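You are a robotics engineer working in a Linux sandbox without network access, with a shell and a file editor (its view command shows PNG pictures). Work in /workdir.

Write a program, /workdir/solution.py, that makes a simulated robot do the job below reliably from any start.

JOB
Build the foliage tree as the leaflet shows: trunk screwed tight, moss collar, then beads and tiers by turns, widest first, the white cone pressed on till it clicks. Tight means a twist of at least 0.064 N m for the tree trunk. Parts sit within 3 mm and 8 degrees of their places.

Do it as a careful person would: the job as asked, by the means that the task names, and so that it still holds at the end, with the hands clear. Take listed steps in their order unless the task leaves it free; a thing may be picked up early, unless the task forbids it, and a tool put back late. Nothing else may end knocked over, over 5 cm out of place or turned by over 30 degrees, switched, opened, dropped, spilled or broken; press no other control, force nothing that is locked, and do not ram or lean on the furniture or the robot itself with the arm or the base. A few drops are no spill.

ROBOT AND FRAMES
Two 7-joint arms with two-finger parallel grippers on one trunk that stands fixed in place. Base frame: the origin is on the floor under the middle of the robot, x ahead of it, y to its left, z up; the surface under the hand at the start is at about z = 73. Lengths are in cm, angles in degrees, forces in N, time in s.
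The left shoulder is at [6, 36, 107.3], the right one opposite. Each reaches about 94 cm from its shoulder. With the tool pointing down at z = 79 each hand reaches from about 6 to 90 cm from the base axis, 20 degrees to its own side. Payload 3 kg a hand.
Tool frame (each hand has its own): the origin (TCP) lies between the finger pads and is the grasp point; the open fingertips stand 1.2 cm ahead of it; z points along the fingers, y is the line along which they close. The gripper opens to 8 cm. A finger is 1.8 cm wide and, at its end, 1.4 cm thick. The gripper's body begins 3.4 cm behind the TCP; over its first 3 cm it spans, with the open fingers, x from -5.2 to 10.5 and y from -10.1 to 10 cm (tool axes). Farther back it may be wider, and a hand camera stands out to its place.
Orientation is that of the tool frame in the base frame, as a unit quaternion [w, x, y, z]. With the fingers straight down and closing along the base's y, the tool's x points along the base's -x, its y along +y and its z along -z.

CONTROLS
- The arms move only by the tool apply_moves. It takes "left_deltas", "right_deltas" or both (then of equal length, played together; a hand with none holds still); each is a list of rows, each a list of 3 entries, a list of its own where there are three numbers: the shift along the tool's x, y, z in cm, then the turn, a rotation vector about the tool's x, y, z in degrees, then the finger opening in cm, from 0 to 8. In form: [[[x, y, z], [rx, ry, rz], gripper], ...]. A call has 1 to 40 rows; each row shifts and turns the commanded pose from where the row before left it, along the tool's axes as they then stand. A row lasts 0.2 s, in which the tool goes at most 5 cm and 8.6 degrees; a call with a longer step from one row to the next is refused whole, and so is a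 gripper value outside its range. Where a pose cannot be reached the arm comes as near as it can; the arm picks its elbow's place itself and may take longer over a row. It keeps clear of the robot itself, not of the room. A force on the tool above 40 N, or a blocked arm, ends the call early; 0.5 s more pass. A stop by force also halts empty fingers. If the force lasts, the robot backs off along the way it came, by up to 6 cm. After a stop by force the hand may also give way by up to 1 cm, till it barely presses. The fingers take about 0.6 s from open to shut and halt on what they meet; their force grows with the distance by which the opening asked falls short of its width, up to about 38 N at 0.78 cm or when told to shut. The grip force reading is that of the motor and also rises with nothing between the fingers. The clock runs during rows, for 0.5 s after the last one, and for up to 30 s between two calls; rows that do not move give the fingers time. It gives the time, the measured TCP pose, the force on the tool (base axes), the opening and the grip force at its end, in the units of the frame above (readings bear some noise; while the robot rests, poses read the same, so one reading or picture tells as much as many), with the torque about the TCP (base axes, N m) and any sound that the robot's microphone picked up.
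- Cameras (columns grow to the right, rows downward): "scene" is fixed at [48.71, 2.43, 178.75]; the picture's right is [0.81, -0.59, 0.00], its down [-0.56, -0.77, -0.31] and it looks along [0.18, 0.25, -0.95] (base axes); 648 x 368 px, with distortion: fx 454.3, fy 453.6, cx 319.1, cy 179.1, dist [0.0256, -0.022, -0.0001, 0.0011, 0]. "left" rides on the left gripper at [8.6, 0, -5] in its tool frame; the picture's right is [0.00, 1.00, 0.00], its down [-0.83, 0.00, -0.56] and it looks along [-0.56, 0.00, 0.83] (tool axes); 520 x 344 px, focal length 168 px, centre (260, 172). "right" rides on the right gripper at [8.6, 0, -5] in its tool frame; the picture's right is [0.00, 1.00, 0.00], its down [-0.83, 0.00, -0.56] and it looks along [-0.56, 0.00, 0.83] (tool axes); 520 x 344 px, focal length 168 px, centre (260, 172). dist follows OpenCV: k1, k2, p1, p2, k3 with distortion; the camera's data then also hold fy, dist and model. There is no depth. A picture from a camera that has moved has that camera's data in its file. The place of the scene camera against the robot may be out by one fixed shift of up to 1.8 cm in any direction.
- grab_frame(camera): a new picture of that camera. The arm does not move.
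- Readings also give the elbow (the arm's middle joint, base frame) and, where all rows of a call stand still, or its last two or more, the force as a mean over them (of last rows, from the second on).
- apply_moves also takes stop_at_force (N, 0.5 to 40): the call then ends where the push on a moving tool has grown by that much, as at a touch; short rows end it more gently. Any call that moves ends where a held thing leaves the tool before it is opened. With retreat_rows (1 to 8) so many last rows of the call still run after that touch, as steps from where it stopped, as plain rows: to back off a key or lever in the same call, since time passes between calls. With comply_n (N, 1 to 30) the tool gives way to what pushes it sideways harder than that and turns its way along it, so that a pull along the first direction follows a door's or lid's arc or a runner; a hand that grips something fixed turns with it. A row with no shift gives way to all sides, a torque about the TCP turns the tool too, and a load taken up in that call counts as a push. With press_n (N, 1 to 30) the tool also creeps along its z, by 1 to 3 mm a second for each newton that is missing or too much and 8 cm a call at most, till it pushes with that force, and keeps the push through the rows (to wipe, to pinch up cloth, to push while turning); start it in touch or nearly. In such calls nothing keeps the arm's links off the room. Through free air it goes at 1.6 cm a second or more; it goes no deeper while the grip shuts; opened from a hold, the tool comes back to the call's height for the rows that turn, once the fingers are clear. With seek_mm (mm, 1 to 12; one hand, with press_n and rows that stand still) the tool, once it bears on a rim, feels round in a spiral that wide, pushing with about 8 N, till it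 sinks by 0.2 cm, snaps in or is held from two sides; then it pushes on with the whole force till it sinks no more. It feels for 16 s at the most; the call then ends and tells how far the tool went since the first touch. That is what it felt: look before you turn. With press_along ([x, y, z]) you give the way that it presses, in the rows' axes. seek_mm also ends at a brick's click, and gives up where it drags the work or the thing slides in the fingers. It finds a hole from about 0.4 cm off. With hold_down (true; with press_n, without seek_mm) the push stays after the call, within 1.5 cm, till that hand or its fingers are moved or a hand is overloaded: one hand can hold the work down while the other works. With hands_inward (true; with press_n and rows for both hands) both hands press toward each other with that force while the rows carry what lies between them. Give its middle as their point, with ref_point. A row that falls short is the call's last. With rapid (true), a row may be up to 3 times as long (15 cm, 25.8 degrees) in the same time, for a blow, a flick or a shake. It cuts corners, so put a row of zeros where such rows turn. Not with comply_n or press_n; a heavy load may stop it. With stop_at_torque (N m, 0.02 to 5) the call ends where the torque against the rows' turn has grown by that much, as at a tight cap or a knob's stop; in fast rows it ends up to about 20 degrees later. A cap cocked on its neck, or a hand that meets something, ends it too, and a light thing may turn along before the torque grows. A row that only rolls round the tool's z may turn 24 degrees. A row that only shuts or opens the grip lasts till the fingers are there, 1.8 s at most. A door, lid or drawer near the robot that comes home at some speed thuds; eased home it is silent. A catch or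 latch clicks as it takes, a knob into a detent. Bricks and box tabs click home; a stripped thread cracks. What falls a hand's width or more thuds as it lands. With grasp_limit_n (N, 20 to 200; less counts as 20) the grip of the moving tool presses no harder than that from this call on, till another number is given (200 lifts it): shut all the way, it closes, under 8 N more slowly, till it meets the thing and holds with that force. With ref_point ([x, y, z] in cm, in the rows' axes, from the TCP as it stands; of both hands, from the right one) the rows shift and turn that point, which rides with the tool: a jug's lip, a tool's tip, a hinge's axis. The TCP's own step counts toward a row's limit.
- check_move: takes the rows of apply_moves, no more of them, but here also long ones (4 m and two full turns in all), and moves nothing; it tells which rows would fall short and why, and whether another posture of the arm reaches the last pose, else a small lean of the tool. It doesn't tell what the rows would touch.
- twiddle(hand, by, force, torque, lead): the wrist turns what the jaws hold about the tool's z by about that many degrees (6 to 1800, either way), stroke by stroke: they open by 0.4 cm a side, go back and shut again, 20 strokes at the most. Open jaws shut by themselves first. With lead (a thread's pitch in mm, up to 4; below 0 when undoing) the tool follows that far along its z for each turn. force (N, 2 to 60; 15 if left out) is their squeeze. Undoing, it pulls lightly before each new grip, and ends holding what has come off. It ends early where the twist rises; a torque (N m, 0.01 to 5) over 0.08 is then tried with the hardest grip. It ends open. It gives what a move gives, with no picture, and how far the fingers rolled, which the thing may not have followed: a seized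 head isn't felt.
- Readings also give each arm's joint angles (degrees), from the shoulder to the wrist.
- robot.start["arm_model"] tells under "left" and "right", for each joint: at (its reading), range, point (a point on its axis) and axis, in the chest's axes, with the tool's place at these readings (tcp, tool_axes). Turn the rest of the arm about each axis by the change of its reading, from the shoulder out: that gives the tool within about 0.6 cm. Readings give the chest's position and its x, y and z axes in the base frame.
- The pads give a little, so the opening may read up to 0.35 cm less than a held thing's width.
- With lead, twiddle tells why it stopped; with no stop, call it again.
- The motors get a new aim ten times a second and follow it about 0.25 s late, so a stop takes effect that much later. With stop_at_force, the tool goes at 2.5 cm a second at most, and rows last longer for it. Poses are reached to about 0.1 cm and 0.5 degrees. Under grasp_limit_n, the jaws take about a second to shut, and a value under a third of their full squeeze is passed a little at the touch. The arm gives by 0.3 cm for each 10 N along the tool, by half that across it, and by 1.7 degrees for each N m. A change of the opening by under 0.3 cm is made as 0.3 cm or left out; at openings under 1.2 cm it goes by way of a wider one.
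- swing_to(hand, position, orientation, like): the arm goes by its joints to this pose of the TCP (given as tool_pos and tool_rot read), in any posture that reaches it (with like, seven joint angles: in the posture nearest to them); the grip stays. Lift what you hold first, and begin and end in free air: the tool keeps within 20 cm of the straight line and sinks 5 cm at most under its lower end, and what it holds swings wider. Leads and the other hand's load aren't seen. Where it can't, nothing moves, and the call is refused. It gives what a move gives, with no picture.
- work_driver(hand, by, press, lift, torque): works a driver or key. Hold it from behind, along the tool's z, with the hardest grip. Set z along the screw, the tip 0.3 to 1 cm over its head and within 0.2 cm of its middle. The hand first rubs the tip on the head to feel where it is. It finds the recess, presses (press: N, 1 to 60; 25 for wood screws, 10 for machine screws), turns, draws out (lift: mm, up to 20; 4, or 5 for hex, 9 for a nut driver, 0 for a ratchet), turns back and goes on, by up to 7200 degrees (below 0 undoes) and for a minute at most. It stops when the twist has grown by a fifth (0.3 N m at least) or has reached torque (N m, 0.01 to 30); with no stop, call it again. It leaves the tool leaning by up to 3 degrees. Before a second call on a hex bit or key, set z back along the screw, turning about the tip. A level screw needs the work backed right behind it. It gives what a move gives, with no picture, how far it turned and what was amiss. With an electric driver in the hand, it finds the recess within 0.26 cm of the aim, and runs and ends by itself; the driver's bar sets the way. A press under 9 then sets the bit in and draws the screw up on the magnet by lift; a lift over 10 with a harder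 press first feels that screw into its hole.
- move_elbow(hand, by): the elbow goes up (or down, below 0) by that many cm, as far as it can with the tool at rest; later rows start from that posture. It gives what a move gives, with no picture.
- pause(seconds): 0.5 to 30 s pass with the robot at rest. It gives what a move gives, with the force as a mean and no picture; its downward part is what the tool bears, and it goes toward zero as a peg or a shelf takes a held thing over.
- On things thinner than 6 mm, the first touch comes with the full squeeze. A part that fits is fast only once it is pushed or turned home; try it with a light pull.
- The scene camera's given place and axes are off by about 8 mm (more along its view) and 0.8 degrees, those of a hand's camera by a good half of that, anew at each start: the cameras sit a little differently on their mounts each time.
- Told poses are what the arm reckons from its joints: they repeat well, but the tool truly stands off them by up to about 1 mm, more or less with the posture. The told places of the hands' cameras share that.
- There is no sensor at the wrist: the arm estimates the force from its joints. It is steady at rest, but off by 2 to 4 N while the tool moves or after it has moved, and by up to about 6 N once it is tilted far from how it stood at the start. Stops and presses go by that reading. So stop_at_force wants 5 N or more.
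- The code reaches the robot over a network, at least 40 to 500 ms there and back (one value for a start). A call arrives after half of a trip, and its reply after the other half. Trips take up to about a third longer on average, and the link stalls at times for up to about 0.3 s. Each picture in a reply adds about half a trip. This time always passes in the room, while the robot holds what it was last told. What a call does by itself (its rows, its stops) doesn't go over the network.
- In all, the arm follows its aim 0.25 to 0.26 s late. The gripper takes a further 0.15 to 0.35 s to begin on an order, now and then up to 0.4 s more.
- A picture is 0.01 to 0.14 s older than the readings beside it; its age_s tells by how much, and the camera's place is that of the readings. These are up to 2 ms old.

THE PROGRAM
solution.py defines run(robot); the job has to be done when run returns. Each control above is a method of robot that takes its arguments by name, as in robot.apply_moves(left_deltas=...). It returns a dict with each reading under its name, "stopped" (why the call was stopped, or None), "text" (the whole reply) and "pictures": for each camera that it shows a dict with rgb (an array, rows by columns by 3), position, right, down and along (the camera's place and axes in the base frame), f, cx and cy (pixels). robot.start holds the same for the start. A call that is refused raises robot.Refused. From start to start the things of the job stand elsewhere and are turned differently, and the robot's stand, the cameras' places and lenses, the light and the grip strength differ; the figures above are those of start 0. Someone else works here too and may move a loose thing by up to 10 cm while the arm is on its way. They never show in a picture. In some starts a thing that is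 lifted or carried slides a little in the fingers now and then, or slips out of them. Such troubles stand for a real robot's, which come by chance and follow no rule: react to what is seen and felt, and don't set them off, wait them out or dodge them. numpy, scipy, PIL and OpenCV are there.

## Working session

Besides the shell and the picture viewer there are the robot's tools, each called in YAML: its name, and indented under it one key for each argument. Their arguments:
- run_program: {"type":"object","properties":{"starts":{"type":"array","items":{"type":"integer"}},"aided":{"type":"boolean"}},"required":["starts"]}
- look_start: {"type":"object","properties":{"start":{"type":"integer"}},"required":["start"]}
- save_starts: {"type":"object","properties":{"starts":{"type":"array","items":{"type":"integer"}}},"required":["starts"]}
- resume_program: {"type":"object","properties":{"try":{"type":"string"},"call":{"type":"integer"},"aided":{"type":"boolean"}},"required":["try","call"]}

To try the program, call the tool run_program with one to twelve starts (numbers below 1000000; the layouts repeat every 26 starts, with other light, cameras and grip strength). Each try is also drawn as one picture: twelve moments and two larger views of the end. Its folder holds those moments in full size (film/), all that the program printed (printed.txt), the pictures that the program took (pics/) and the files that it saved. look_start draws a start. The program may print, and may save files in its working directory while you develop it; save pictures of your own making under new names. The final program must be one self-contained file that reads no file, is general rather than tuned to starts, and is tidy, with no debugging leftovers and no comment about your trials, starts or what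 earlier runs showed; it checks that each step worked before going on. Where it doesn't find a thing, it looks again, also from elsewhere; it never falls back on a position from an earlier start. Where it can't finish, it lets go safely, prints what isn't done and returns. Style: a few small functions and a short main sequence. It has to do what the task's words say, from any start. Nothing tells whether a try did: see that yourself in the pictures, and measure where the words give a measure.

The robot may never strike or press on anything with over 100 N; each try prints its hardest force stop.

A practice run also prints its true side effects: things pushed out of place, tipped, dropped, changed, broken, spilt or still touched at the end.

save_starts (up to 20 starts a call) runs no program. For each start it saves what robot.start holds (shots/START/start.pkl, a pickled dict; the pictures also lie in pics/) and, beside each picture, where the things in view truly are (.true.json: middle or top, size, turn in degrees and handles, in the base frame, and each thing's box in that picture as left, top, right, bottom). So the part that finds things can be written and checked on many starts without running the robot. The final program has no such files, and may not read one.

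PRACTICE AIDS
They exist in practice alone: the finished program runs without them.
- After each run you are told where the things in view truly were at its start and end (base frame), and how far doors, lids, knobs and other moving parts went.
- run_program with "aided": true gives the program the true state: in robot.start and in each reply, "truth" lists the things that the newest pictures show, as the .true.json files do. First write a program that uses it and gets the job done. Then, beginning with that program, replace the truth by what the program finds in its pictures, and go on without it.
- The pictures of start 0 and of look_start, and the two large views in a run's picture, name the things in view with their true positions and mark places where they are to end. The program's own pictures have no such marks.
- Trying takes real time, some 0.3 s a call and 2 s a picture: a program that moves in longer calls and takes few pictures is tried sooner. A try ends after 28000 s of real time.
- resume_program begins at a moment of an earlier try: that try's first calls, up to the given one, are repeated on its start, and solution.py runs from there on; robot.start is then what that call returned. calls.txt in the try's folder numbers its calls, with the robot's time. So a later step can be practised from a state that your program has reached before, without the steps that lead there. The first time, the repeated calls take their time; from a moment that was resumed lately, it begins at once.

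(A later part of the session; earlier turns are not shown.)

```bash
            look, levels = kind._replace(colours=("grey",)), levels[:3]
        hidden = columns(known) + self.holder
        level, foot, score = best((z, *self.spot(look, [z], hidden, self.base if z > 3 else None)) for z in levels)
        if score > 0.3:
            self.loose.append(Part.at(kind, foot + (level - 0.7) * UP))

    def odd_poses(self, views, part, flat):
        """Fits of a part that does not simply stand on the board: lying, raised or, a tier, aslant."""
        kind, guesses = part.kind, [part, Part(part.kind, part.ends + UP if part.stands else part.ends[::-1])]
        if part.stands and kind in (BEAD, CONE):
            axes = compass(bearing(self.home - part.foot) + np.arange(-75, 90 if kind is BEAD else 270, 30))
            guesses += [Part.at(kind, part.foot + kind.radius * UP - back * axis, axis)
                        for axis, back in product(axes, np.arange(0.6, kind.height, 2.3))]
        fits = [fit(views, guess, np.diag([1, 1, 1.6]), 0.35 * (not guess.stands)) for guess in guesses]
        if kind in TIERS and not flat:
            slope = self.nearest(part)[1] / kind.radius
            guesses = [Part.at(kind, part.foot + rise * UP, unit(UP + rise * slope)) for rise in np.arange(0, 3.3, 0.8)]
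            fits += [fit(views, guess, np.diag([2.2, 2.2, 0.4])) for guess in guesses]
        return [(each, score) for each, score in fits if each.middle[2] > self.laid_flat(each).middle[2] - 0.5]

    def examine(self, part):
        """Single out a loose part, and see from close by how it stands or lies."""
        kind, flat, self.loose = part.kind, not self.leans(part), [other for other in self.loose if other is not part]
        top = part.ends[1] + 3 * UP * (kind in TIERS and not flat) if part.stands else part.middle + 6 * UP
        views = self.look_closely(top)
        found, score = fit(views, part, 1.2 * LEVEL, profile=TIP if kind is TRUNK and flat else None)
        fits = [(found, score + 0.03 * flat)]
        if not flat or score < 0.55 and kind is not TRUNK:
            fits += self.odd_poses(views, part, flat)
        found, score = best((each, score + 0.05 * (each.stands and kind is BEAD)) for each, score in fits)
        require(score > (0.53 if kind in TIERS else 0.42), f"the {kind.name} has gone from its place")
        off_level = np.abs(self.laid_flat(found).ends - found.ends)[:, 2].max()
        return self.laid_flat(found) if off_level < (0.7 if flat else 0.4) else found

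    def calibrate(self):
        """Feel the board's level beside the collar, and find the camera's mount from views of it from two sides."""
        arm, collar, views = self.arm, next((part for part in self.loose if part.kind is COLLAR), None), []
        require(collar, "the moss collar is not in sight")
        things = [part.padded(5) if part.kind is TRUNK else part for part in self.others(collar)]
        collar = fit(self.views, collar, [*(1.5 * LEVEL), 3 * UP])[0]
        places, rots, _ = grips(collar)
        stances = self.plan(places, rots, 3 * np.abs(rots[:, 2, 0]), 8, things)
        for _ in range(2):
            stance = arm.swing(stances, self.high)
            require(stance, "there is no room to look round the moss collar")
            for side, rise in ((0, 16), (-5, 7), (5, 7), (0, 3)):
                views.append(arm.look_from(stance.pos + side * stance.rot[:, 1] + rise * UP, stance.rot))
            stances = [opposite for opposite in stances if opposite.rot[:, 1] @ stance.rot[:, 1] < -0.9]
        require(arm.feel(5, step=0.15), "the fingers did not find the board")
        arm.rest()
        floor = arm.pos[2] - tip_drop(arm.rot)
        arm.rise(arm.pos[2] + 5)
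        mount, worst = solve_mount(views, Part.at(COLLAR, np.r_[collar.foot[:2], floor]), arm.mount)
        require(worst < 6, "the views of the moss collar disagree")
        arm.mount, self.floor, self.calibrated = mount, floor, True

    def sight_trunk(self, views):
        """Measure where the trunk stands. False if it isn't about where it was."""
        profile = ((0.76, 13.4),) + TIP[1:] if self.seat.foot[2] > self.shoulder - 3 else TIP
        tip, score = best(fit(views, self.tree(1)[1], reach * LEVEL, profile=profile) for reach in (1.2, 2.5))
        if score > 0.57:
            self.base = tip.foot[:2]
        return score > 0.57

    def inspect(self):
        """Look at the tree, and count the next part as done if it is home. False if the tree isn't where it was."""
        cone = ORDER[self.done] is CONE
        views = self.look_closely(np.r_[self.base, self.pin + 4 * cone])
        sighted = cone and is_home(views, self.seat, self.wood) or self.sight_trunk(views)
        if sighted and is_home(views, self.seat, self.wood) and (self.arm.snapped or not cone):
            self.done += 1
        return sighted


# ----------------------------------------------------------------------------------------------------------- handling

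AROUND = np.r_[[0 * UP], 0.16 * compass(np.arange(0, 360, 60)), 0.32 * compass(np.arange(0, 360, 40))]


class Handler(Bench):
    """Taking, carrying and setting down parts."""

    load = property(lambda self: Part(self.held.kind, self.arm.pos + self.held.ends @ self.arm.rot.T))
    holding = property(lambda self: self.held is not None and self.arm.gap > 0.6 * self.held.kind.width)

    def __init__(self, robot):
        super().__init__(robot)
        self.held = self.source = self.taken = None  # the part in the tool frame; where it was; the tool's axes then
        self.tried = []  # the tool's axes in grips that failed

    def deliveries(self, held, rot, goal, things):
        """The stances that bring a part, taken with the tool axes rot, to its goal."""
        heading, axis, yaws = bearing(rot @ held.axis), UP, YAWS
        if not goal.stands:
            axis, yaws = compass(heading), bearing(goal.axis) - heading + np.array([-20, 0, 20])
        rots = Rotation.from_rotvec(np.outer(yaws, UP), degrees=True).as_matrix() @ turning(rot @ held.axis, axis) @ rot
        return self.plan(goal.foot - rots @ held.foot, rots, np.zeros(len(rots)), held.kind.width + 1.2, things)

    def approaches(self, part, things, tried=()):
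        """The stances in which the part can be gripped among the things; those like the ones tried come late."""
        places, rots, cost = grips(part)
        cost += sum(1.5 * np.prod(np.sum(rots * rot, 1), 1) ** 4 for rot in tried)
        return self.plan(places, rots, cost, part.kind.width + 1.6, [other.short_of(part) for other in things])

    def choose(self, part, goal, things):
        """The stances in which to take the part so that it can be brought to its goal."""
        serves = {}
        for stance in self.approaches(part, self.others(), self.tried):
            held = part.in_tool(stance.pos, stance.rot)
            hold = tuple(held.ends.round(1).ravel())
            if hold not in serves:
                serves[hold] = self.deliveries(held, stance.rot, goal, things)
            if serves[hold]:
                yield stance

    def take(self, part, goal, things):
        """Look at the part once more from just above it, and grip it. False if no grip would get it to its goal."""
        arm, kind, tall = self.arm, part.kind, part.kind is TRUNK and part.stands
        stance = arm.swing(self.choose(part, goal, things), self.high)
        if not stance:
            return False
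        self.tried.append(stance.rot)
        view = arm.look_from(stance.pos + (7 if tall else 4.5) * UP, stance.rot)
        found, score = fit([view], part, 0.8 * LEVEL, profile=TIP if tall else None)
        require(score > 0.42, f"the {kind.name} has gone from its place")
        pos, arm.opening = stance.pos + found.foot - part.foot, kind.width + 1.6
        arm.settle(pos + (3 if tall else 1.2) * UP, stance.rot)
        arm.feel(arm.pos[2] - pos[2], step=0.3)
        require(arm.pos[2] - pos[2] < 0.8, f"the fingers landed on something by the {kind.name}")
        self.seize(found)
        self.source, self.tried = found, []
        return True

    def seize(self, part):
        """Shut the fingers on the part, which brings it to the middle between them."""
        arm = self.arm
        arm.grip(0)
        require(-0.6 < arm.gap - part.kind.width < 0.3, f"the fingers missed the {part.kind.name}")
        self.taken, self.held = arm.rot, Part(part.kind, part.in_tool(arm.pos, arm.rot).ends * [1, 0, 1])

    def carry(self, goal, level, things):
        """Bring the held part's foot to a level over its goal."""
        stance = self.arm.swing(self.deliveries(self.held, self.taken, goal, things), self.high)
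        require(stance, f"the {goal.kind.name} can't be brought to its place")
        self.arm.settle(np.r_[goal.foot[:2], level], stance.rot, self.held.foot)

    def glide(self, goal):
        """Carry the held part low to over its goal, so that it can't fall far. False if no way is clear."""
        arm, room = self.arm, self.room([part.padded(2, 2) for part in self.others()])
        stances = self.deliveries(self.held, self.taken, goal, self.others())
        stances.sort(key=lambda stance: -np.sum(stance.rot * arm.rot))
        for rise, stance in product((5, 10, 15), stances[:24]):
            pos = stance.pos + rise * UP
            if pos[2] > arm.pos[2] + 3 and stance.room > 2 and arm.has_way(pos, stance.rot, room):
                arm.rise(pos[2])
                arm.go(pos, stance.rot, force=20)
                return True
        return False

    def touch_off(self, level, side, lift):
        """Feel for a known level that far to one side, to learn how far the held part has slid in the fingers."""
        arm = self.arm
        arm.settle(arm.pos + side * arm.rot[:, 1], arm.rot)
        touched = arm.feel(self.load.foot[2] - level + 0.7, step=0.2)
        require(touched and self.holding, f"the {self.held.kind.name} finds no footing")
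        arm.rest()
        self.held = Part(self.held.kind, self.held.ends - (self.load.foot[2] - level) * arm.rot[2])
        arm.go(arm.pos + lift * UP)

    def lower(self, goal, rim):
        """Lower the held part from over a rim toward its goal, feeling round till it is well past the rim."""
        rot, level = turning(self.load.axis, goal.axis) @ self.arm.rot, rim + 0.6
        for offset in AROUND:
            self.arm.settle(np.r_[goal.foot[:2], level] + offset, rot, self.held.foot)
            self.arm.feel(level - goal.foot[2], step=0.2)
            require(self.holding, f"the {goal.kind.name} slipped out")
            if self.load.foot[2] < max(goal.foot[2] + 0.7, rim - 1.8):
                return
            level = self.load.foot[2] + 0.4
        raise Setback(f"the {goal.kind.name} does not go on")

    def release(self):
        """Let go, rise clear and open wide."""
        self.arm.grip(self.held.kind.width + 1.4 if self.held else max(self.arm.opening, self.arm.gap + 1.4))
        self.held = None
        self.arm.move(np.r_[self.arm.pos[:2], min(self.high, self.arm.pos[2] + 6)])
        self.arm.opening = 8

    def set_down(self, goal):
        """Put the held part on the board, or the trunk into its holder."""
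        level = goal.foot[2]
        if goal.kind not in (BEAD, CONE) or not self.glide(goal):
            self.carry(goal, level + HOLDER + 1.5, self.others())
        if any(apart(goal.foot, np.array(holder)) < 1 for holder in self.holder):
            self.lower(Part(goal.kind, goal.ends + UP), level + HOLDER + 0.5)
        self.arm.feel(self.load.foot[2] - level + (2 if goal.kind is TRUNK else -0.05))
        self.release()

    def recover(self):
        """Put back what the hand still holds, and get it free."""
        with suppress(Setback, self.robot.Refused):
            if self.holding:
                self.set_down(self.source)
        if self.holding:
            self.arm.feel(self.arm.pos[2] - self.floor, step=0.5)
        self.release()

    def free_places(self, part):
        """Clear places on the board: first those near the working arm and off the edge, last those behind the tree."""
        grid = chart(self.middle, (50, 50), self.floor)[::6, ::6].reshape(-1, 3)
        things = np.array(self.holder + columns(self.others()))
        free = (apart(grid[:, None], things) - things[:, 2]).min(1) > max(part.kind.radius, 4.3) + 1
        grid = grid[free & (self.margin(grid) > 4.3) & (apart(grid, self.base) > 18.3)]
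        behind = (grid[:, :2] - self.base) @ self.ahead[:2] > 8
        cost = apart(grid, self.home) + 0.3 * apart(grid, part.foot) + 30 * behind - 2 * self.margin(grid).clip(0, 9)
        return grid[np.argsort(cost)]

    def relocate(self, part):
        """Move a part to where it is easy to take. A lying trunk is stood up, a smaller part turned toward the arm."""
        for place in self.free_places(part)[::3]:
            axis = UP if part.stands or part.kind is TRUNK else compass(bearing(self.home - place))
            goal = self.resting(part.kind, place, axis)
            if self.take(part, goal, self.others()):
                return self.set_down(goal)
        raise OutOfReach(f"the {part.kind.name} is out of the hand's reach")

    def change_hands(self):
        self.arm.park(self.high)
        self.arm, self.idle = self.idle, self.arm

    def make_way(self, part):
        """For a part that the hand can't get at: move its neighbour aside, or have the other arm bring it."""
        body = np.array(columns([part]))
        near = [other for other in self.loose if apart(body, other.middle).min() < other.kind.radius + 4]
        if near and self.setbacks % 2 == 0:
            self.loose.append(part)
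            self.relocate(self.examine(near[self.setbacks // 2 % len(near)]))
            return
        self.change_hands()
        try:
            self.relocate(self.examine(part))
        finally:
            self.recover()
            self.change_hands()

    def cramped(self, due):
        """A part, besides the one due, that can be taken now but hardly once the tree has grown; or None."""
        parts = [part for part in self.loose if part.kind is not TRUNK and part is not due]
        for part in reversed(parts):
            grown = self.tree(max(i for i, kind in enumerate(ORDER) if kind is part.kind))
            later = self.approaches(part, [other for other in parts if other is not part] + grown)
            awkward = not later or later[0].room <= 2 or part.kind not in TIERS and self.leans(part)
            if awkward and self.approaches(part, self.others(part)):
                return part
        return None


# ----------------------------------------------------------------------------------------------------------- building


class Job(Handler):
    """The steps of the work."""

    def __init__(self, robot):
        super().__init__(robot)
        self.rounds, self.fumbled = 0, False  # rounds since the tree last grew; whether a part may be on the tip

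    def advance(self):
        """Check the last step, look over the board and do the next thing."""
        if self.middle is None:
            self.find_board()
        if self.done and self.fumbled:
            self.free_tip()
        sighted = self.done > 0 and self.inspect()
        if self.done == len(ORDER):
            return
        self.survey(sighted)
        if not self.calibrated:
            self.calibrate()
            return
        part = self.next_part()
        if part.stands and self.setbacks < 4 and self.rounds < 12 and (cramped := self.cramped(part)):
            self.relocate(self.examine(cramped))
        elif part.kind is TRUNK and part.stands and apart(part.foot, self.base) < 0.8:
            self.screw_trunk()
        else:
            self.fetch(part)

    def next_part(self):
        """Of the parts that could come next, the one most in the way; after many setbacks, the others in turn."""
        kind = ORDER[self.done]
        parts = [part for part in self.loose if part.kind is kind]
        parts.sort(key=lambda part: (not self.leans(part), apart(part.foot, self.base)))
        self.fumbled = not parts
        require(parts, f"the {kind.name} is not in sight")
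        return parts[max(0, self.setbacks - 4) % len(parts)]

    def fetch(self, part):
        """Take the part and put it on, or else get it to a better place."""
        kind, level = part.kind, self.seat.foot[2]
        level = level if kind in (TRUNK, CONE) else max(level + 0.2, self.pin - 3.9 - kind.tips)
        try:
            part, goal = self.examine(part), Part.at(kind, np.r_[self.base, level])
            things = [other for other in self.others() if other.kind is not TRUNK]
            if self.leans(part) or not self.take(part, goal, things):
                self.relocate(part)
                return
        except OutOfReach:
            self.make_way(part)
            return
        self.fumbled = True
        (self.stand_trunk if kind is TRUNK else self.mount_part)(goal, things)
        self.fumbled = False
        self.release()

    def stand_trunk(self, goal, things):
        """Stand the trunk on the base's stud."""
        arm, top = self.arm, self.floor + BASE.height
        self.carry(goal, top + STUD + 2, things)
        self.touch_off(top, 3, STUD + 0.8)
        view = arm.look()
        trunk, score = fit([view], self.load, tilt=0.07, pivot=0.83, profile=FOOT)
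        require(score > 0.4, "the trunk sits badly in the fingers")
        base, score = fit([view], self.tree(0)[0], 1.2 * LEVEL)
        require(score > 0.33, "the base has gone from its place")
        self.held = trunk.in_tool(arm.pos, arm.rot)
        self.lower(Part.at(TRUNK, np.r_[base.foot[:2], goal.foot[2]]), top + STUD)
        require(self.load.foot[2] > top + 0.22, "the trunk has missed the stud")

    def straddle(self, level, opening, turn=0):
        """Bring the fingers straight down round the trunk's tip, to have their ends at that level."""
        pos, rots = np.r_[self.base, level + 1.2], attitude(YAWS, 0)
        stances = self.plan(pos, rots, -3 * np.abs(rots[:, :, 1] @ compass(turn + 90)), opening, self.tree(0))
        stance = self.arm.swing(stances, self.high)
        require(stance, "the trunk is out of the hand's reach")
        self.arm.opening = opening
        self.arm.settle(pos + 4.5 * UP, stance.rot)
        self.arm.feel(4.5, step=0.3)

    def screw_trunk(self):
        views = self.look_closely(np.r_[self.base, self.pin + 0.4])
        require(self.sight_trunk(views), "the trunk is not standing on the base")
        self.straddle(self.shoulder - 2.2, 6)
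        turns = (self.arm.call("twiddle", hand=self.arm.side, by=1800, force=15, torque=0.11, lead=1.25) for _ in range(4))
        stopped = next(filter(None, turns), "")
        self.release()
        require("torque asked" in stopped, "the trunk does not get tight")
        self.done, self.fumbled = 1, False

    def mount_part(self, goal, things):
        """Thread a ring onto the trunk, to slide home from there, or put the cone on."""
        self.carry(goal, self.pin + 2, things)
        self.touch_off(self.pin, 0.85 if goal.kind is CONE else 1.1, 0.6)
        self.arm.snapped = False
        self.lower(goal, self.pin)
        if goal.kind is CONE:
            self.press_cone()

    def press_cone(self):
        for force in (25, 35):
            if not self.arm.snapped:
                self.arm.feel(1.2, step=0.1, force=force)
        require(self.arm.snapped, "the cone does not click")

    def free_tip(self):
        """Pinch at the tip from two sides: a fallen ring that is caught there is put back, the cone pressed on."""
        kind, self.fumbled = ORDER[self.done], False
        level = np.clip(self.seat.ends[1, 2] + 0.2, self.shoulder - 0.8, self.shoulder + 0.7)
        for turn in (0, 90):
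            self.straddle(level, kind.width + 2.4, turn)
            self.arm.grip(kind.width - 0.7)
            if self.arm.gap > kind.width - 0.45:
                self.seize(Part.at(kind, np.r_[self.base, self.arm.pos[2] - 1.2 - kind.tips]))
                if kind is CONE:
                    self.press_cone()
                    self.release()
                else:
                    self.recover()
                return
            self.release()


def run(robot):
    job, complaint = Job(robot), "no headway"
    job.idle.park(job.high)
    while job.done < len(ORDER) and job.rounds < 30:
        done = job.done
        try:
            job.advance()
            job.setbacks = 0
        except (Setback, robot.Refused) as trouble:
            complaint, job.setbacks = str(trouble), job.setbacks + 1
            print("Setback:", complaint)
            job.recover()
        job.rounds = 0 if job.done > done else job.rounds + 1
    job.arm.park(job.high + 4)
    left = ", ".join(kind.name for kind in ORDER[job.done:])
    print(f"Not done ({complaint}): {left}." if left else "The tree is built.")
EOF
./build.sh; awk 'length>120{print FILENAME":"FNR": "length}' solution.py; python -m pyflakes solution.py 2>&1 | head
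```

```text
1039 solution.py
solution.py:238: 121
solution.py:555: 122
solution.py:985: 123
python3.13: No module named pyflakes
```

```bash
cd /workdir; ls; cat build.sh; wc -l src/*.py solution.py; sed -n 1,420p solution.py
```

```text
build.sh
dev
old
pics
runs
shots
solution.py
src
src_018
src_022
src_023
src_024b
start0
#!/bin/bash
cd /workdir; cat src/[a-d]_*.py $1 $2 > solution.py; python -m py_compile solution.py; rm -rf __pycache__; wc -l solution.py
   128 src/a_head.py
   167 src/b_vision.py
   189 src/c_motion.py
   555 src/d_job.py
    25 src/y_drops.py
   103 src/z_debug.py
  1039 solution.py
  2206 total
"""Builds the foliage tree with the left arm, guided by that hand's camera. Lengths are in cm, angles in degrees.

Each round checks the last step at the tree, looks over the board afresh and does the next thing, so a part that has
slipped out or been moved is simply found again. Parts that the growing tree would shield are first set aside.
"""
from collections import namedtuple
from contextlib import suppress
from copy import copy
from itertools import islice, product

import cv2
import numpy as np
from scipy.optimize import least_squares
from scipy.spatial.transform import Rotation, Slerp
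from scipy.stats import qmc

UP = np.array([0.0, 0.0, 1.0])
LEVEL = np.eye(3)[:2]


class Setback(Exception):
    """A step that went wrong; a fresh look at the board may mend it."""


class OutOfReach(Setback):
    """The arm has no posture for what is wanted."""


def require(condition, complaint):
    if not condition:
        raise Setback(complaint)


def best(findings):
    """Of findings that end in a score, the best one."""
    return max(findings, key=lambda finding: finding[-1])


def unit(vector):
    return vector / np.linalg.norm(vector)


def bearing(vector):
    return np.degrees(np.arctan2(vector[1], vector[0]))


def compass(bearings):
    """Level unit vectors."""
    angles = np.radians(bearings)
    return np.stack([np.cos(angles), np.sin(angles), 0 * angles], -1)


def turning(start, end):
    """The least rotation that takes one direction to another."""
    return Rotation.align_vectors(end, start)[0].as_matrix()


def apart(a, b):
    """Distance seen from above."""
    return np.linalg.norm(a[..., :2] - b[..., :2], axis=-1)


# ------------------------------------------------------------------------------------------------------------ the kit

# All parts are round. rest: how high the foot (of a tier, its hub's) stands over the board; width: between the
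# fingers; tips: the fingertips' level over the foot; profile: (radius, level) along the part's surface.
Kind = namedtuple("Kind", "name colours radius height rest width tips profile")


def drum(radius, height):
    """The profile of a ring with bevelled edges."""
    return (0, 0), (radius - 0.17, 0), (radius, 0.17), (radius, height - 0.17), (radius - 0.17, height), (0, height)


def tier(name, colour, radius, rest):
    return Kind(name + " tier", (colour,), radius, 1.4, rest, 2.85, 0.8, ((1.4, 1.35), (0.86, 1.35), (0.86, 0.4)))


BASE = Kind("base", ("grey", "lime", "brown"), 5.6, 4.0, 0, 11.2, 0, ((0, 0), (4.45, 0), (5.7, 3.5), (5.4, 4), (0, 4)))
TRUNK = Kind("trunk", ("brown",), 0.8, 15.2, 0, 1.6, 11.4,
             ((0, 0), (0.76, 0), (0.76, 13.85), (0.62, 14), (0.36, 14), (0.36, 15.1), (0.26, 15.2), (0, 15.2)))
TIP, FOOT = ((0.76, 11.5),) + TRUNK.profile[2:], ((0, 0), (0.66, 0), (0.76, 0.1), (0.76, 2))  # the trunk's ends
COLLAR = Kind("moss collar", ("lime",), 2.7, 1.0, 0, 5.25, 0.2, drum(2.7, 1.0))
BEAD = Kind("bead", ("brown",), 1.3, 1.2, 0, 2.6, 0.2, drum(1.3, 1.2))
TIERS = (tier("widest", "green", 7.5, 0.9), tier("wide", "teal", 6.4, 0.3), tier("middle", "green", 5.3, 0.9),
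         tier("narrow", "teal", 4.3, 0.3), tier("narrowest", "green", 3.3, 0.8))
CROWN = TIERS[0]._replace(colours=("green", "teal", "brown"))
CONE = Kind("white cone", ("gold",), 1.05, 4.2, 0, 2.1, 0.2,
            ((0, 0), (0.9, 0), (1, 0.1), (1, 3.3), (0.6, 4.1), (0, 4.2)))
ORDER = (TRUNK, COLLAR) + tuple(kind for each in TIERS for kind in (BEAD, each)) + (CONE,)
TABLE = 73.0  # about; the board's true level is felt
BOARD, HOLDER, STUD, SHOULDER = 1.1, 3.0, 1.4, 14.0  # heights; the last is where the trunk narrows to a pin


class Part(namedtuple("Part", "kind ends")):
    """A part with the middles of its foot and top."""

    foot = property(lambda self: self.ends[0])
    middle = property(lambda self: self.ends.mean(0))
    axis = property(lambda self: unit(self.ends[1] - self.ends[0]))
    stands = property(lambda self: self.axis[2] > 0.7)

    @classmethod
    def at(cls, kind, foot, axis=UP):
        return cls(kind, foot + np.outer([0, kind.height], axis))

    @classmethod
    def about(cls, kind, middle, axis):
        return cls.at(kind, middle - kind.height / 2 * axis, axis)

    def in_tool(self, pos, rot):
        return Part(self.kind, (self.ends - pos) @ rot)

    def padded(self, wider, higher=0.0):
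        return Part(self.kind._replace(radius=self.kind.radius + wider), self.ends + higher * UP)

    def short_of(self, part):
        """A tier that another part lies on or against is in the fingers' way only as far out as that part."""
        excess = self.kind.radius - max(apart(self.foot, part.middle) - 0.8, 1.5)
        return self.padded(-excess) if self.kind in TIERS and excess > 0 else self


def columns(parts):
    """Upright cylinders (x, y, radius, top) that cover the parts. A tier's leaves lie lower than its hub."""
    return [(x, y, part.kind.radius, z - 0.6 * (part.kind.rest > 0) + part.kind.radius * (not part.stands))
            for part in parts for x, y, z in np.linspace(*part.ends[::-1], 1 if part.stands else 8)]


# ------------------------------------------------------------------------------------------------------------- vision

# Tones (see View) less that of the board's wood.
COLOURS = {"wood": (0, 0, 0.02), "shade": (0.06, 0.05, -0.3), "table": (1.05, 0.49, -0.16), "lime": (1, -0.4, -0.03),
           "green": (0.8, 0, -0.32), "teal": (1.5, 0.2, -0.12), "grey": (0.36, 0.22, -0.08),
           "brown": (-0.35, 0, -0.42), "gold": (-0.45, -0.5, -0.26)}
WOOD = np.array([-0.36, -0.28, 2.58])
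PITCH = 0.25
SCATTER = np.r_[np.zeros((1, 5)), 2 * qmc.Halton(5, scramble=False).random(1500) - 1]


class View:
    """A picture of the hand camera, as tones (greenness, blueness, brightness), with the tool pose it was taken at."""

    def __init__(self, picture, pos, rot, mount):
        red, green, blue = np.log(cv2.GaussianBlur(picture["rgb"].astype(np.float32), (0, 0), 0.6) + 12).T
        self.tone = np.ascontiguousarray(np.array([3 * (green - red), blue - green, green / 2]).T)
        self.focal, self.centre = picture["f"], np.array([picture["cx"], picture["cy"]]) - 0.5
        self.pos, self.rot, self.colour = pos, rot, None
        self.remount(mount)
        self.open = np.ones(self.tone.shape[:2], np.float32)
        self.open[int(self.project(pos + rot @ [1.3, 0, 1.6])[1]):] = 0  # the fingers

    def remount(self, mount):
        """Set the camera's place and turn (a rotation vector) in the tool frame."""
        self.eye, self.axes = self.pos + self.rot @ mount[:3], self.rot @ Rotation.from_rotvec(mount[3:]).as_matrix()

    def project(self, points):
        seen = (points - self.eye) @ self.axes
        return (self.focal * seen[..., :2] / seen[..., 2:].clip(0.1) + self.centre).astype(np.float32)

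    def read(self, image, points):
        return cv2.remap(image, self.project(points), None, cv2.INTER_LINEAR)

    def without(self, hidden, floor):
        """The same view, blind to the columns given."""
        view = copy(self)
        view.open = self.open.copy()
        for x, y, radius, top in hidden:
            rims = np.concatenate([[x, y, z] + (radius + 0.5) * compass(np.arange(0, 360, 24)) for z in (floor, top)])
            cv2.fillConvexPoly(view.open, cv2.convexHull(self.project(rims).astype(np.int32)), 0)
        return view

    def name_colours(self, wood):
        self.colour = np.argmin([np.sum((self.tone - wood - tone) ** 2, 2) for tone in COLOURS.values()], 0)

    def shows(self, colours):
        """Where the colours show. In dull light plain brown looks much like shade."""
        weights = [1 if name in colours else 0.35 * (name == "shade" and colours == ("brown",)) for name in COLOURS]
        return np.float32(weights)[self.colour] * self.open


def chart(middle, reach, level):
    """A level grid of points."""
    x, y = np.meshgrid(*(np.arange(m - r, m + r, PITCH) for m, r in zip(middle[:2], reach)))
    return np.dstack([x, y, np.full_like(x, level)])


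def wood_patch(view, grid):
    """The outline (a rectangle's corners) and the tone of the largest patch of light wood on the grid, or None."""
    tone = view.read(view.tone, grid)
    warm = (tone @ [1, 2, 0] < 0.1) & (tone[..., 2] > 2.3) & (view.read(view.open, grid) > 0.9)
    patches = cv2.connectedComponents(cv2.morphologyEx(np.uint8(warm), cv2.MORPH_OPEN, np.ones((5, 5))))[1]
    wood = (np.linalg.norm((tone - WOOD) * [1, 1, 0.3], axis=2) < 0.33) & (patches > 0)
    patch = patches == np.bincount(patches[wood], minlength=1).argmax()
    if np.sum(patch & wood) * PITCH ** 2 < 300:
        return None
    glare = tone[patch] @ [-1 / 3, 0, 2]
    unclipped = tone[patch][glare <= max(5.55, np.percentile(glare, 20))]
    return cv2.boxPoints(cv2.minAreaRect(np.float32(grid[patch][:, :2]))), np.median(unclipped, 0)


def likeness(views, kind, grid, span=0.0, heading=0.0):
    """For each grid point: the share of the kind's colours on a disc (drawn out by span), less that around it."""
    radius = max(0.92 * kind.radius, 0.8)
    x, y = (chart((0, 0), [span + radius + 2] * 2, 0)[1:, 1:, :2] @ compass([heading, heading + 90])[:, :2].T).T
    out = np.hypot((np.abs(x) - span).clip(0), y).T - radius
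    seen = sum(view.read(view.open, grid) for view in views)
    share = sum(view.read(view.shows(kind.colours), grid) for view in views) / np.maximum(seen, min(2, len(views)))
    inside, around = out < 0, (out > 0.3) & (out < 1.6)
    return cv2.filter2D(share, -1, inside / inside.sum() - around / around.sum())


def is_home(views, part, wood):
    """Whether the part shows beside the trunk where it should be. Its tone tells it from the part under it."""
    radius, sides = (0.95, np.arange(0, 51, 10)) if part.kind is CONE else (1.05, np.arange(30, 81, 10))
    rims = (radius * compass(bearing(view.eye - part.foot) + np.array([sides, -sides])) for view in views)
    tones = [view.read(view.tone, part.foot + 0.9 * UP + rim) for view, rim in zip(views, rims)]
    greenness, blueness, _ = np.median(tones, (0, 1, 2)) - wood
    return greenness > 0.6 if part.kind in TIERS else greenness < 0.38 if part.kind is BEAD else blueness < -0.1


def strokes(part, eye):
    """The part's outline as seen from eye, in short strokes: offsets from its axis, levels (0 to 1) and weights."""
    height = (eye - part.foot) @ part.axis
    out = eye - part.foot - height * part.axis
    profile, along = np.array(part.kind.profile, float), np.linspace(0, 1, 7)
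    rise = np.diff(profile, axis=0)
    # A band of the surface faces the eye where swing * cos(angle) + lift > 0.
    swing = rise[:, 1] * np.linalg.norm(out)
    lift = -rise[:, 0] * (height - profile[:-1, 1]) - rise[:, 1] * profile[:-1, 0]
    lines, weights = [], []
    for i, (radius, level) in enumerate(profile[:-1]):
        for angle in (np.arange(8 if i else 0)[:, None] + along) * np.pi / 4:
            before, after = swing[i - 1:i + 1, None] * np.cos(angle[1:] - np.pi / 48) + lift[i - 1:i + 1, None] > 0
            lines.append(np.broadcast_arrays(radius, level, angle))
            weights.append(((before | after) if part.kind in TIERS else (before ^ after)) * radius * np.pi / 4)
        pieces = int(1 + np.hypot(*rise[i]) / 2) if swing[i] > abs(lift[i]) else 0
        for share, side in product((np.arange(pieces)[:, None] + along) / max(pieces, 1), (-1, 1)):
            lines.append([*(profile[i] + share[:, None] * rise[i]).T, np.full(7, side * np.arccos(-lift[i] / swing[i]))])
            weights.append(np.full(6, np.hypot(*rise[i]) / pieces))
    shown = np.sum(weights, 1) > 0
    radius, level, angle = np.array(lines)[shown].transpose(1, 0, 2)[..., None]
    offsets = radius * (np.cos(angle) * unit(out) + np.sin(angle) * np.cross(part.axis, unit(out)))
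    return offsets, level / part.kind.height, np.array(weights)[shown] / np.sum(weights)


def contrast(view, part, tries, gap):
    """How strongly the tone changes across the outline, with the part's ends at each of the tries."""
    offsets, levels, weights = strokes(part, view.eye)
    along = np.diff(view.project(part.foot + levels * (part.ends[1] - part.foot) + offsets), axis=1).reshape(-1, 2)
    across = np.float32(gap * along[:, ::-1] * [1, -1] / (np.linalg.norm(along, axis=1, keepdims=True) + 1e-6))
    offsets, levels = ((a[:, 1:] + a[:, :-1]).reshape(-1, a.shape[2]) / 2 for a in (offsets, levels))
    pixels = view.project(tries[:, :1] + levels * (tries[:, 1:] - tries[:, :1]) + offsets)
    one, other = (cv2.remap(view.tone, side, None, cv2.INTER_LINEAR, borderMode=cv2.BORDER_REPLICATE)
                  for side in (pixels + across, pixels - across))
    step = (one - other).reshape(len(tries), *weights.shape, 3)
    step *= weights[..., None] / np.sqrt(np.linalg.norm(step, axis=3, keepdims=True) + 1e-3)
    return np.linalg.norm(step.sum(2), axis=2).sum(1)


def fit(views, part, shifts=(), tilt=0.0, pivot=0.5, profile=None):
    """Shift and tilt (up to that slope) the part till its outline lies on the views' edges. Returns it and a score."""
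    kind, across = part.kind, np.linalg.svd([part.axis])[2][1:]
    ways = np.array([np.outer([1, 1], way) for way in shifts]
                    + [np.outer([-pivot, 1 - pivot], tilt * kind.height * way) for way in across if tilt])
    part = Part(kind._replace(profile=profile or kind.profile), part.ends)
    for spread, gap, count in ((1, 2.2, 300 * len(ways)), (0.3, 1.5, 400), (0.1, 1.5, 200), (0.03, 1.5, 200)):
        tries = part.ends + spread * np.tensordot(SCATTER[:count, :len(ways)], ways, 1)
        score = np.mean([contrast(view, part, tries, gap) for view in views], 0)
        part = Part(part.kind, tries[score.argmax()])
    return Part.about(kind, part.middle, part.axis), score.max()


def solve_mount(views, target, mount):
    """The camera's true mount, from views of one part whose level is known, and how far the views disagree."""
    told, seen = mount, np.zeros((len(views), 3))

    def misfit(guess):
        for each in views:
            each.remount(guess[:6])
        due = np.array([(np.r_[guess[6:], target.middle[2]] - each.eye) @ each.axes for each in views])
        range_due, range_seen = (np.linalg.norm(points, axis=1, keepdims=True) for points in (due, seen))
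        return np.r_[np.ravel(due / range_due - seen / range_seen) / 0.002, np.log(range_due / range_seen)[:, 0] / 0.01,
                     (guess[:6] - told) / np.repeat([0.5, 0.008], 3)]

    for reach in (1.2, 0.3, 0.15):
        for i, view in enumerate(views):
            found, score = fit([view], target, [*(reach * LEVEL), reach / 2 * unit(view.eye - target.foot)])
            require(score > 0.4, f"the {target.kind.name} has gone from its place")
            seen[i] = (found.middle - view.eye) @ view.axes
        solution = least_squares(misfit, np.r_[mount, target.foot[:2]], loss="soft_l1").x
        mount, worst = solution[:6], np.abs(misfit(solution)).max()
        target = Part.at(target.kind, np.r_[solution[6:], target.foot[2]])
    return mount, worst


# ------------------------------------------------------------------------------------------------------------- motion

# Balls that cover the arm. Forearm: along it from the wrist, sideways, radius. Hand: tool x, y, z, radius.
FOREARM = np.array([(0, 0, 5.6), (0, 4, 5.6), (0, 7.5, 5.6), (-5, 9.5, 3.5), (-9, 9, 3.5), (-13, 8.5, 3.5),
                    (-18, 5, 5), (-22, 0, 6), (-28, 0, 6), (-34, 0, 6)], float)
HAND = np.array([(0, 0, -24.5, 4.8), (0, 0, -20.7, 5), (0, 0, -16, 4.8), (0, 0, -13.5, 4.8), (0, 6.5, -13.5, 2.5),
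                 (9.6, 0, -6.6, 2.2), (6, 0, -8.2, 1.5)]
                + [(0, y, z, r) for y in (-8, -5, -2, 2, 5, 8) for z, r in ((-5.7, 2.6), (-8, 3.2))])
YAWS = np.arange(-180, 180, 12.0)

# One of several tool poses offered: which, the room it leaves, the pose, and the joint angles high above it.
Stance = namedtuple("Stance", "index room pos rot posture")


def attitude(yaw, lean):
    """Tool axes for fingers down, the camera on the side yaw + 180, the hand leaning away from the camera's side."""
    angles = np.stack(np.broadcast_arrays(yaw, lean), -1)
    return Rotation.from_euler("ZY", angles, degrees=True).as_matrix() @ np.diag([-1.0, 1.0, -1.0])


def tip_drop(rot):
    """How far the lowest edge of the fingertips lies under the TCP."""
    return 1.2 * np.abs(rot[..., 2, 2]) + 0.9 * np.abs(rot[..., 2, 0])


def grips(part):
    """The TCP places and tool axes that hold the part, and a cost for each."""
    kind = part.kind
    if part.stands:
        choices, sink, up = (YAWS, np.arange(-20, 41, 10), [kind.tips]), 0, part.axis
    else:
        along, sink, up = np.arange(kind.tips + 1.4, kind.tips / 3, -1.5), min(kind.radius - 0.2, 0.8), UP
        choices = bearing(part.axis) + np.array([0, 180]), np.arange(-30, 51, 10), along
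    yaw, lean, along = (each.ravel() for each in np.meshgrid(*choices))
    places = part.foot + np.outer(along, part.axis) + np.outer(tip_drop(attitude(yaw, lean)) - sink, up)
    rots = turning(UP, up) @ attitude(yaw, lean)
    return places, rots, 0.025 * np.abs(lean - (0 if kind is TRUNK else 15)) - 0.05 * along + 12 * np.abs(rots[:, 2, 1])


class Arm:
    """One arm: its readings, its kinematics and its moves in the base frame."""

    pos = property(lambda self: np.array(self.state[self.side + "_tool_pos"]))
    rot = property(lambda self: Rotation.from_quat(np.roll(self.state[self.side + "_tool_rot"], -1)).as_matrix())
    gap = property(lambda self: self.state[self.side + "_finger_gap"])
    joints = property(lambda self: np.array(self.state[self.side + "_joint angles"]))

    def __init__(self, robot, side):
        self.robot, self.side, self.state, self.opening, self.snapped = robot, side, robot.start, 8.0, False
        model, camera = robot.start["arm_model"][side], robot.start["pictures"][side]
        chest, axes = np.array(robot.start["chest position"]), np.array(robot.start["chest axes"])
        self.pivots, self.tcp0 = np.array(model["point"]) @ axes + chest, np.array(model["tcp"]) @ axes + chest
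        self.axes0, self.rot0 = np.array(model["axis"]) @ axes, (np.array(model["tool_axes"]) @ axes).T
        self.joints0, self.limits = np.array(model["at"]), np.array(model["range"])
        self.shoulder = self.pivots[1]
        turn = Rotation.from_matrix(self.rot.T @ np.transpose([camera[axis] for axis in ("right", "down", "along")]))
        self.mount = np.r_[(camera["position"] - self.pos) @ self.rot, turn.as_rotvec()]

    def forward(self, joints):
        """Joint pivots and axes, TCP and tool axes for many postures."""
        rot, shift, pivots, axes = np.tile(np.eye(3), (len(joints), 1, 1)), 0.0, [], []
        for pivot, axis, angle in zip(self.pivots, self.axes0, np.radians(joints - self.joints0).T):
            pivots.append(rot @ pivot + shift)
            axes.append(rot @ axis)
            rot = rot @ Rotation.from_rotvec(angle[:, None] * axis).as_matrix()
            shift = pivots[-1] - rot @ pivot
        return np.stack(pivots, 1), np.stack(axes, 1), rot @ self.tcp0 + shift, rot @ self.rot0

    def inverse(self, pos, rot, joints):
        """Postures near 'joints' for many poses, and how far each stays from the joint limits."""
        joints, mid = joints.copy(), self.limits[6].mean()
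        for _ in range(16):
            pivots, axes, at, turned = self.forward(joints)
            miss = np.c_[(pos - at) / 20, Rotation.from_matrix(rot @ turned.swapaxes(1, 2)).as_rotvec()]
            jac = np.concatenate([np.cross(axes, at[:, None] - pivots) / 20, axes], 2)
            step = (jac @ np.linalg.solve(jac.swapaxes(1, 2) @ jac + 0.002 * np.eye(6), miss[..., None]))[..., 0]
            joints += np.degrees(step / np.maximum(1, 2 * np.abs(step).max(1, keepdims=True)))
            joints[:, 3] = joints[:, 3].clip(30, 170)
            joints[:, 6] = (joints[:, 6] - mid + 180) % 360 - 180 + mid
        spare = np.minimum(joints - self.limits[:, 0], self.limits[:, 1] - joints).min(1)
        spare = np.minimum(spare, 1.5 * (joints[:, 3] - 33))
        return joints, np.where(np.linalg.norm(miss, axis=1) < 0.005, spare, -99)

    def clearance(self, joints, opening, things, floor, wall):
        """The least gap between the arm and the things (as columns), the floor and the wall (a plane)."""
        pivots, axes, pos, rot = self.forward(joints)
        along = axes[:, 4] * np.sign(np.sum(axes[:, 4] * (pivots[:, 4] - pivots[:, 3]), 1))[:, None]
        fingers = [(0, s * (opening / 2 + y), z, r) for s in (-1, 1) for y, z, r in ((0.7, 0, 1), (1.6, -2.2, 1.2))]
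        hand, things = np.r_[HAND, fingers], np.array(things or [(0, 0, 0, 0)])
        balls = np.concatenate([pivots[:, None, 4] + FOREARM[:, :2] @ np.stack([along, -axes[:, 5]], 1),
                                pos[:, None] + hand[:, :3] @ rot.swapaxes(1, 2)], 1)
        out, over = apart(balls[:, :, None], things) - things[:, 2], balls[:, :, None, 2] - things[:, 3]
        gap = (np.hypot(out.clip(0), over.clip(0)) + np.maximum(out, over).clip(None, 0)).min(2)
        gap[:, :-4] = np.minimum(gap[:, :-4], balls[:, :-4, 2] - floor + 1)
        gap = np.minimum(gap, balls @ wall[:3] + wall[3]) - np.r_[FOREARM[:, 2], hand[:, 3]]
        return np.minimum(gap[:, :-4].min(1), 1 + 3 * gap[:, -4:].min(1))  # the fingers need less room

    def plan(self, places, rots, cost, high, opening, room):
        """The tool poses that the arm can come down to from the level 'high', as stances, best first."""
        index, elbow = np.repeat(np.arange(len(rots)), 3), np.tile([-35, 0, 35], len(rots))
        pos, rot, sense = places[index], rots[index], self.axes0[0, 2]
        heading, seed = bearing((pos - self.shoulder).T), np.tile([0.0, 45, 0, 90, 0, 40, 0], (len(index), 1))
        seed[:, 0], seed[:, 2] = sense * heading - 0.7 * elbow, elbow
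        seed[:, 6] = sense * (heading + 90 - bearing(rot[:, :, 1].T))
        low, spare_low = self.inverse(pos, rot, seed)
        above, spare = self.inverse(np.c_[pos[:, :2], np.full(len(pos), high)], rot, low)
        spare, gap = np.minimum(spare, spare_low), self.clearance(low, opening, *room)
        score = (np.minimum(gap, 3) + 0.1 * np.minimum(gap, 5) + 0.04 * np.minimum(spare, 25) - cost[index]
                 - 0.008 * np.abs(low[:, 2]) - 0.001 * np.abs(above - self.joints).max(1))
        return [Stance(index[i], gap[i], pos[i], rot[i], above[i])
                for i in np.argsort(-score) if spare[i] > 8 and gap[i] > 0.4]

    def has_way(self, pos, rot, room):
        """Whether the tool, once at the level of a pose, can go straight to it."""
        rots = Slerp([0, 15], Rotation.from_matrix([self.rot, rot]))(range(16)).as_matrix()
        joints, spare = self.inverse(np.linspace([*self.pos[:2], pos[2]], pos, 16), rots, np.tile(self.joints, (16, 1)))
        smooth = np.abs(np.diff(joints, axis=0)).max() < 20
        return smooth and spare.min() > 10 and self.clearance(joints, self.gap, *room).min() > 1

    def call(self, control, **arguments):
        """Use one of the robot's controls. Returns why it stopped, or None."""
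        self.state = getattr(self.robot, control)(**arguments)
        self.snapped |= "snap" in self.state["text"]
        return self.state["stopped"]
```

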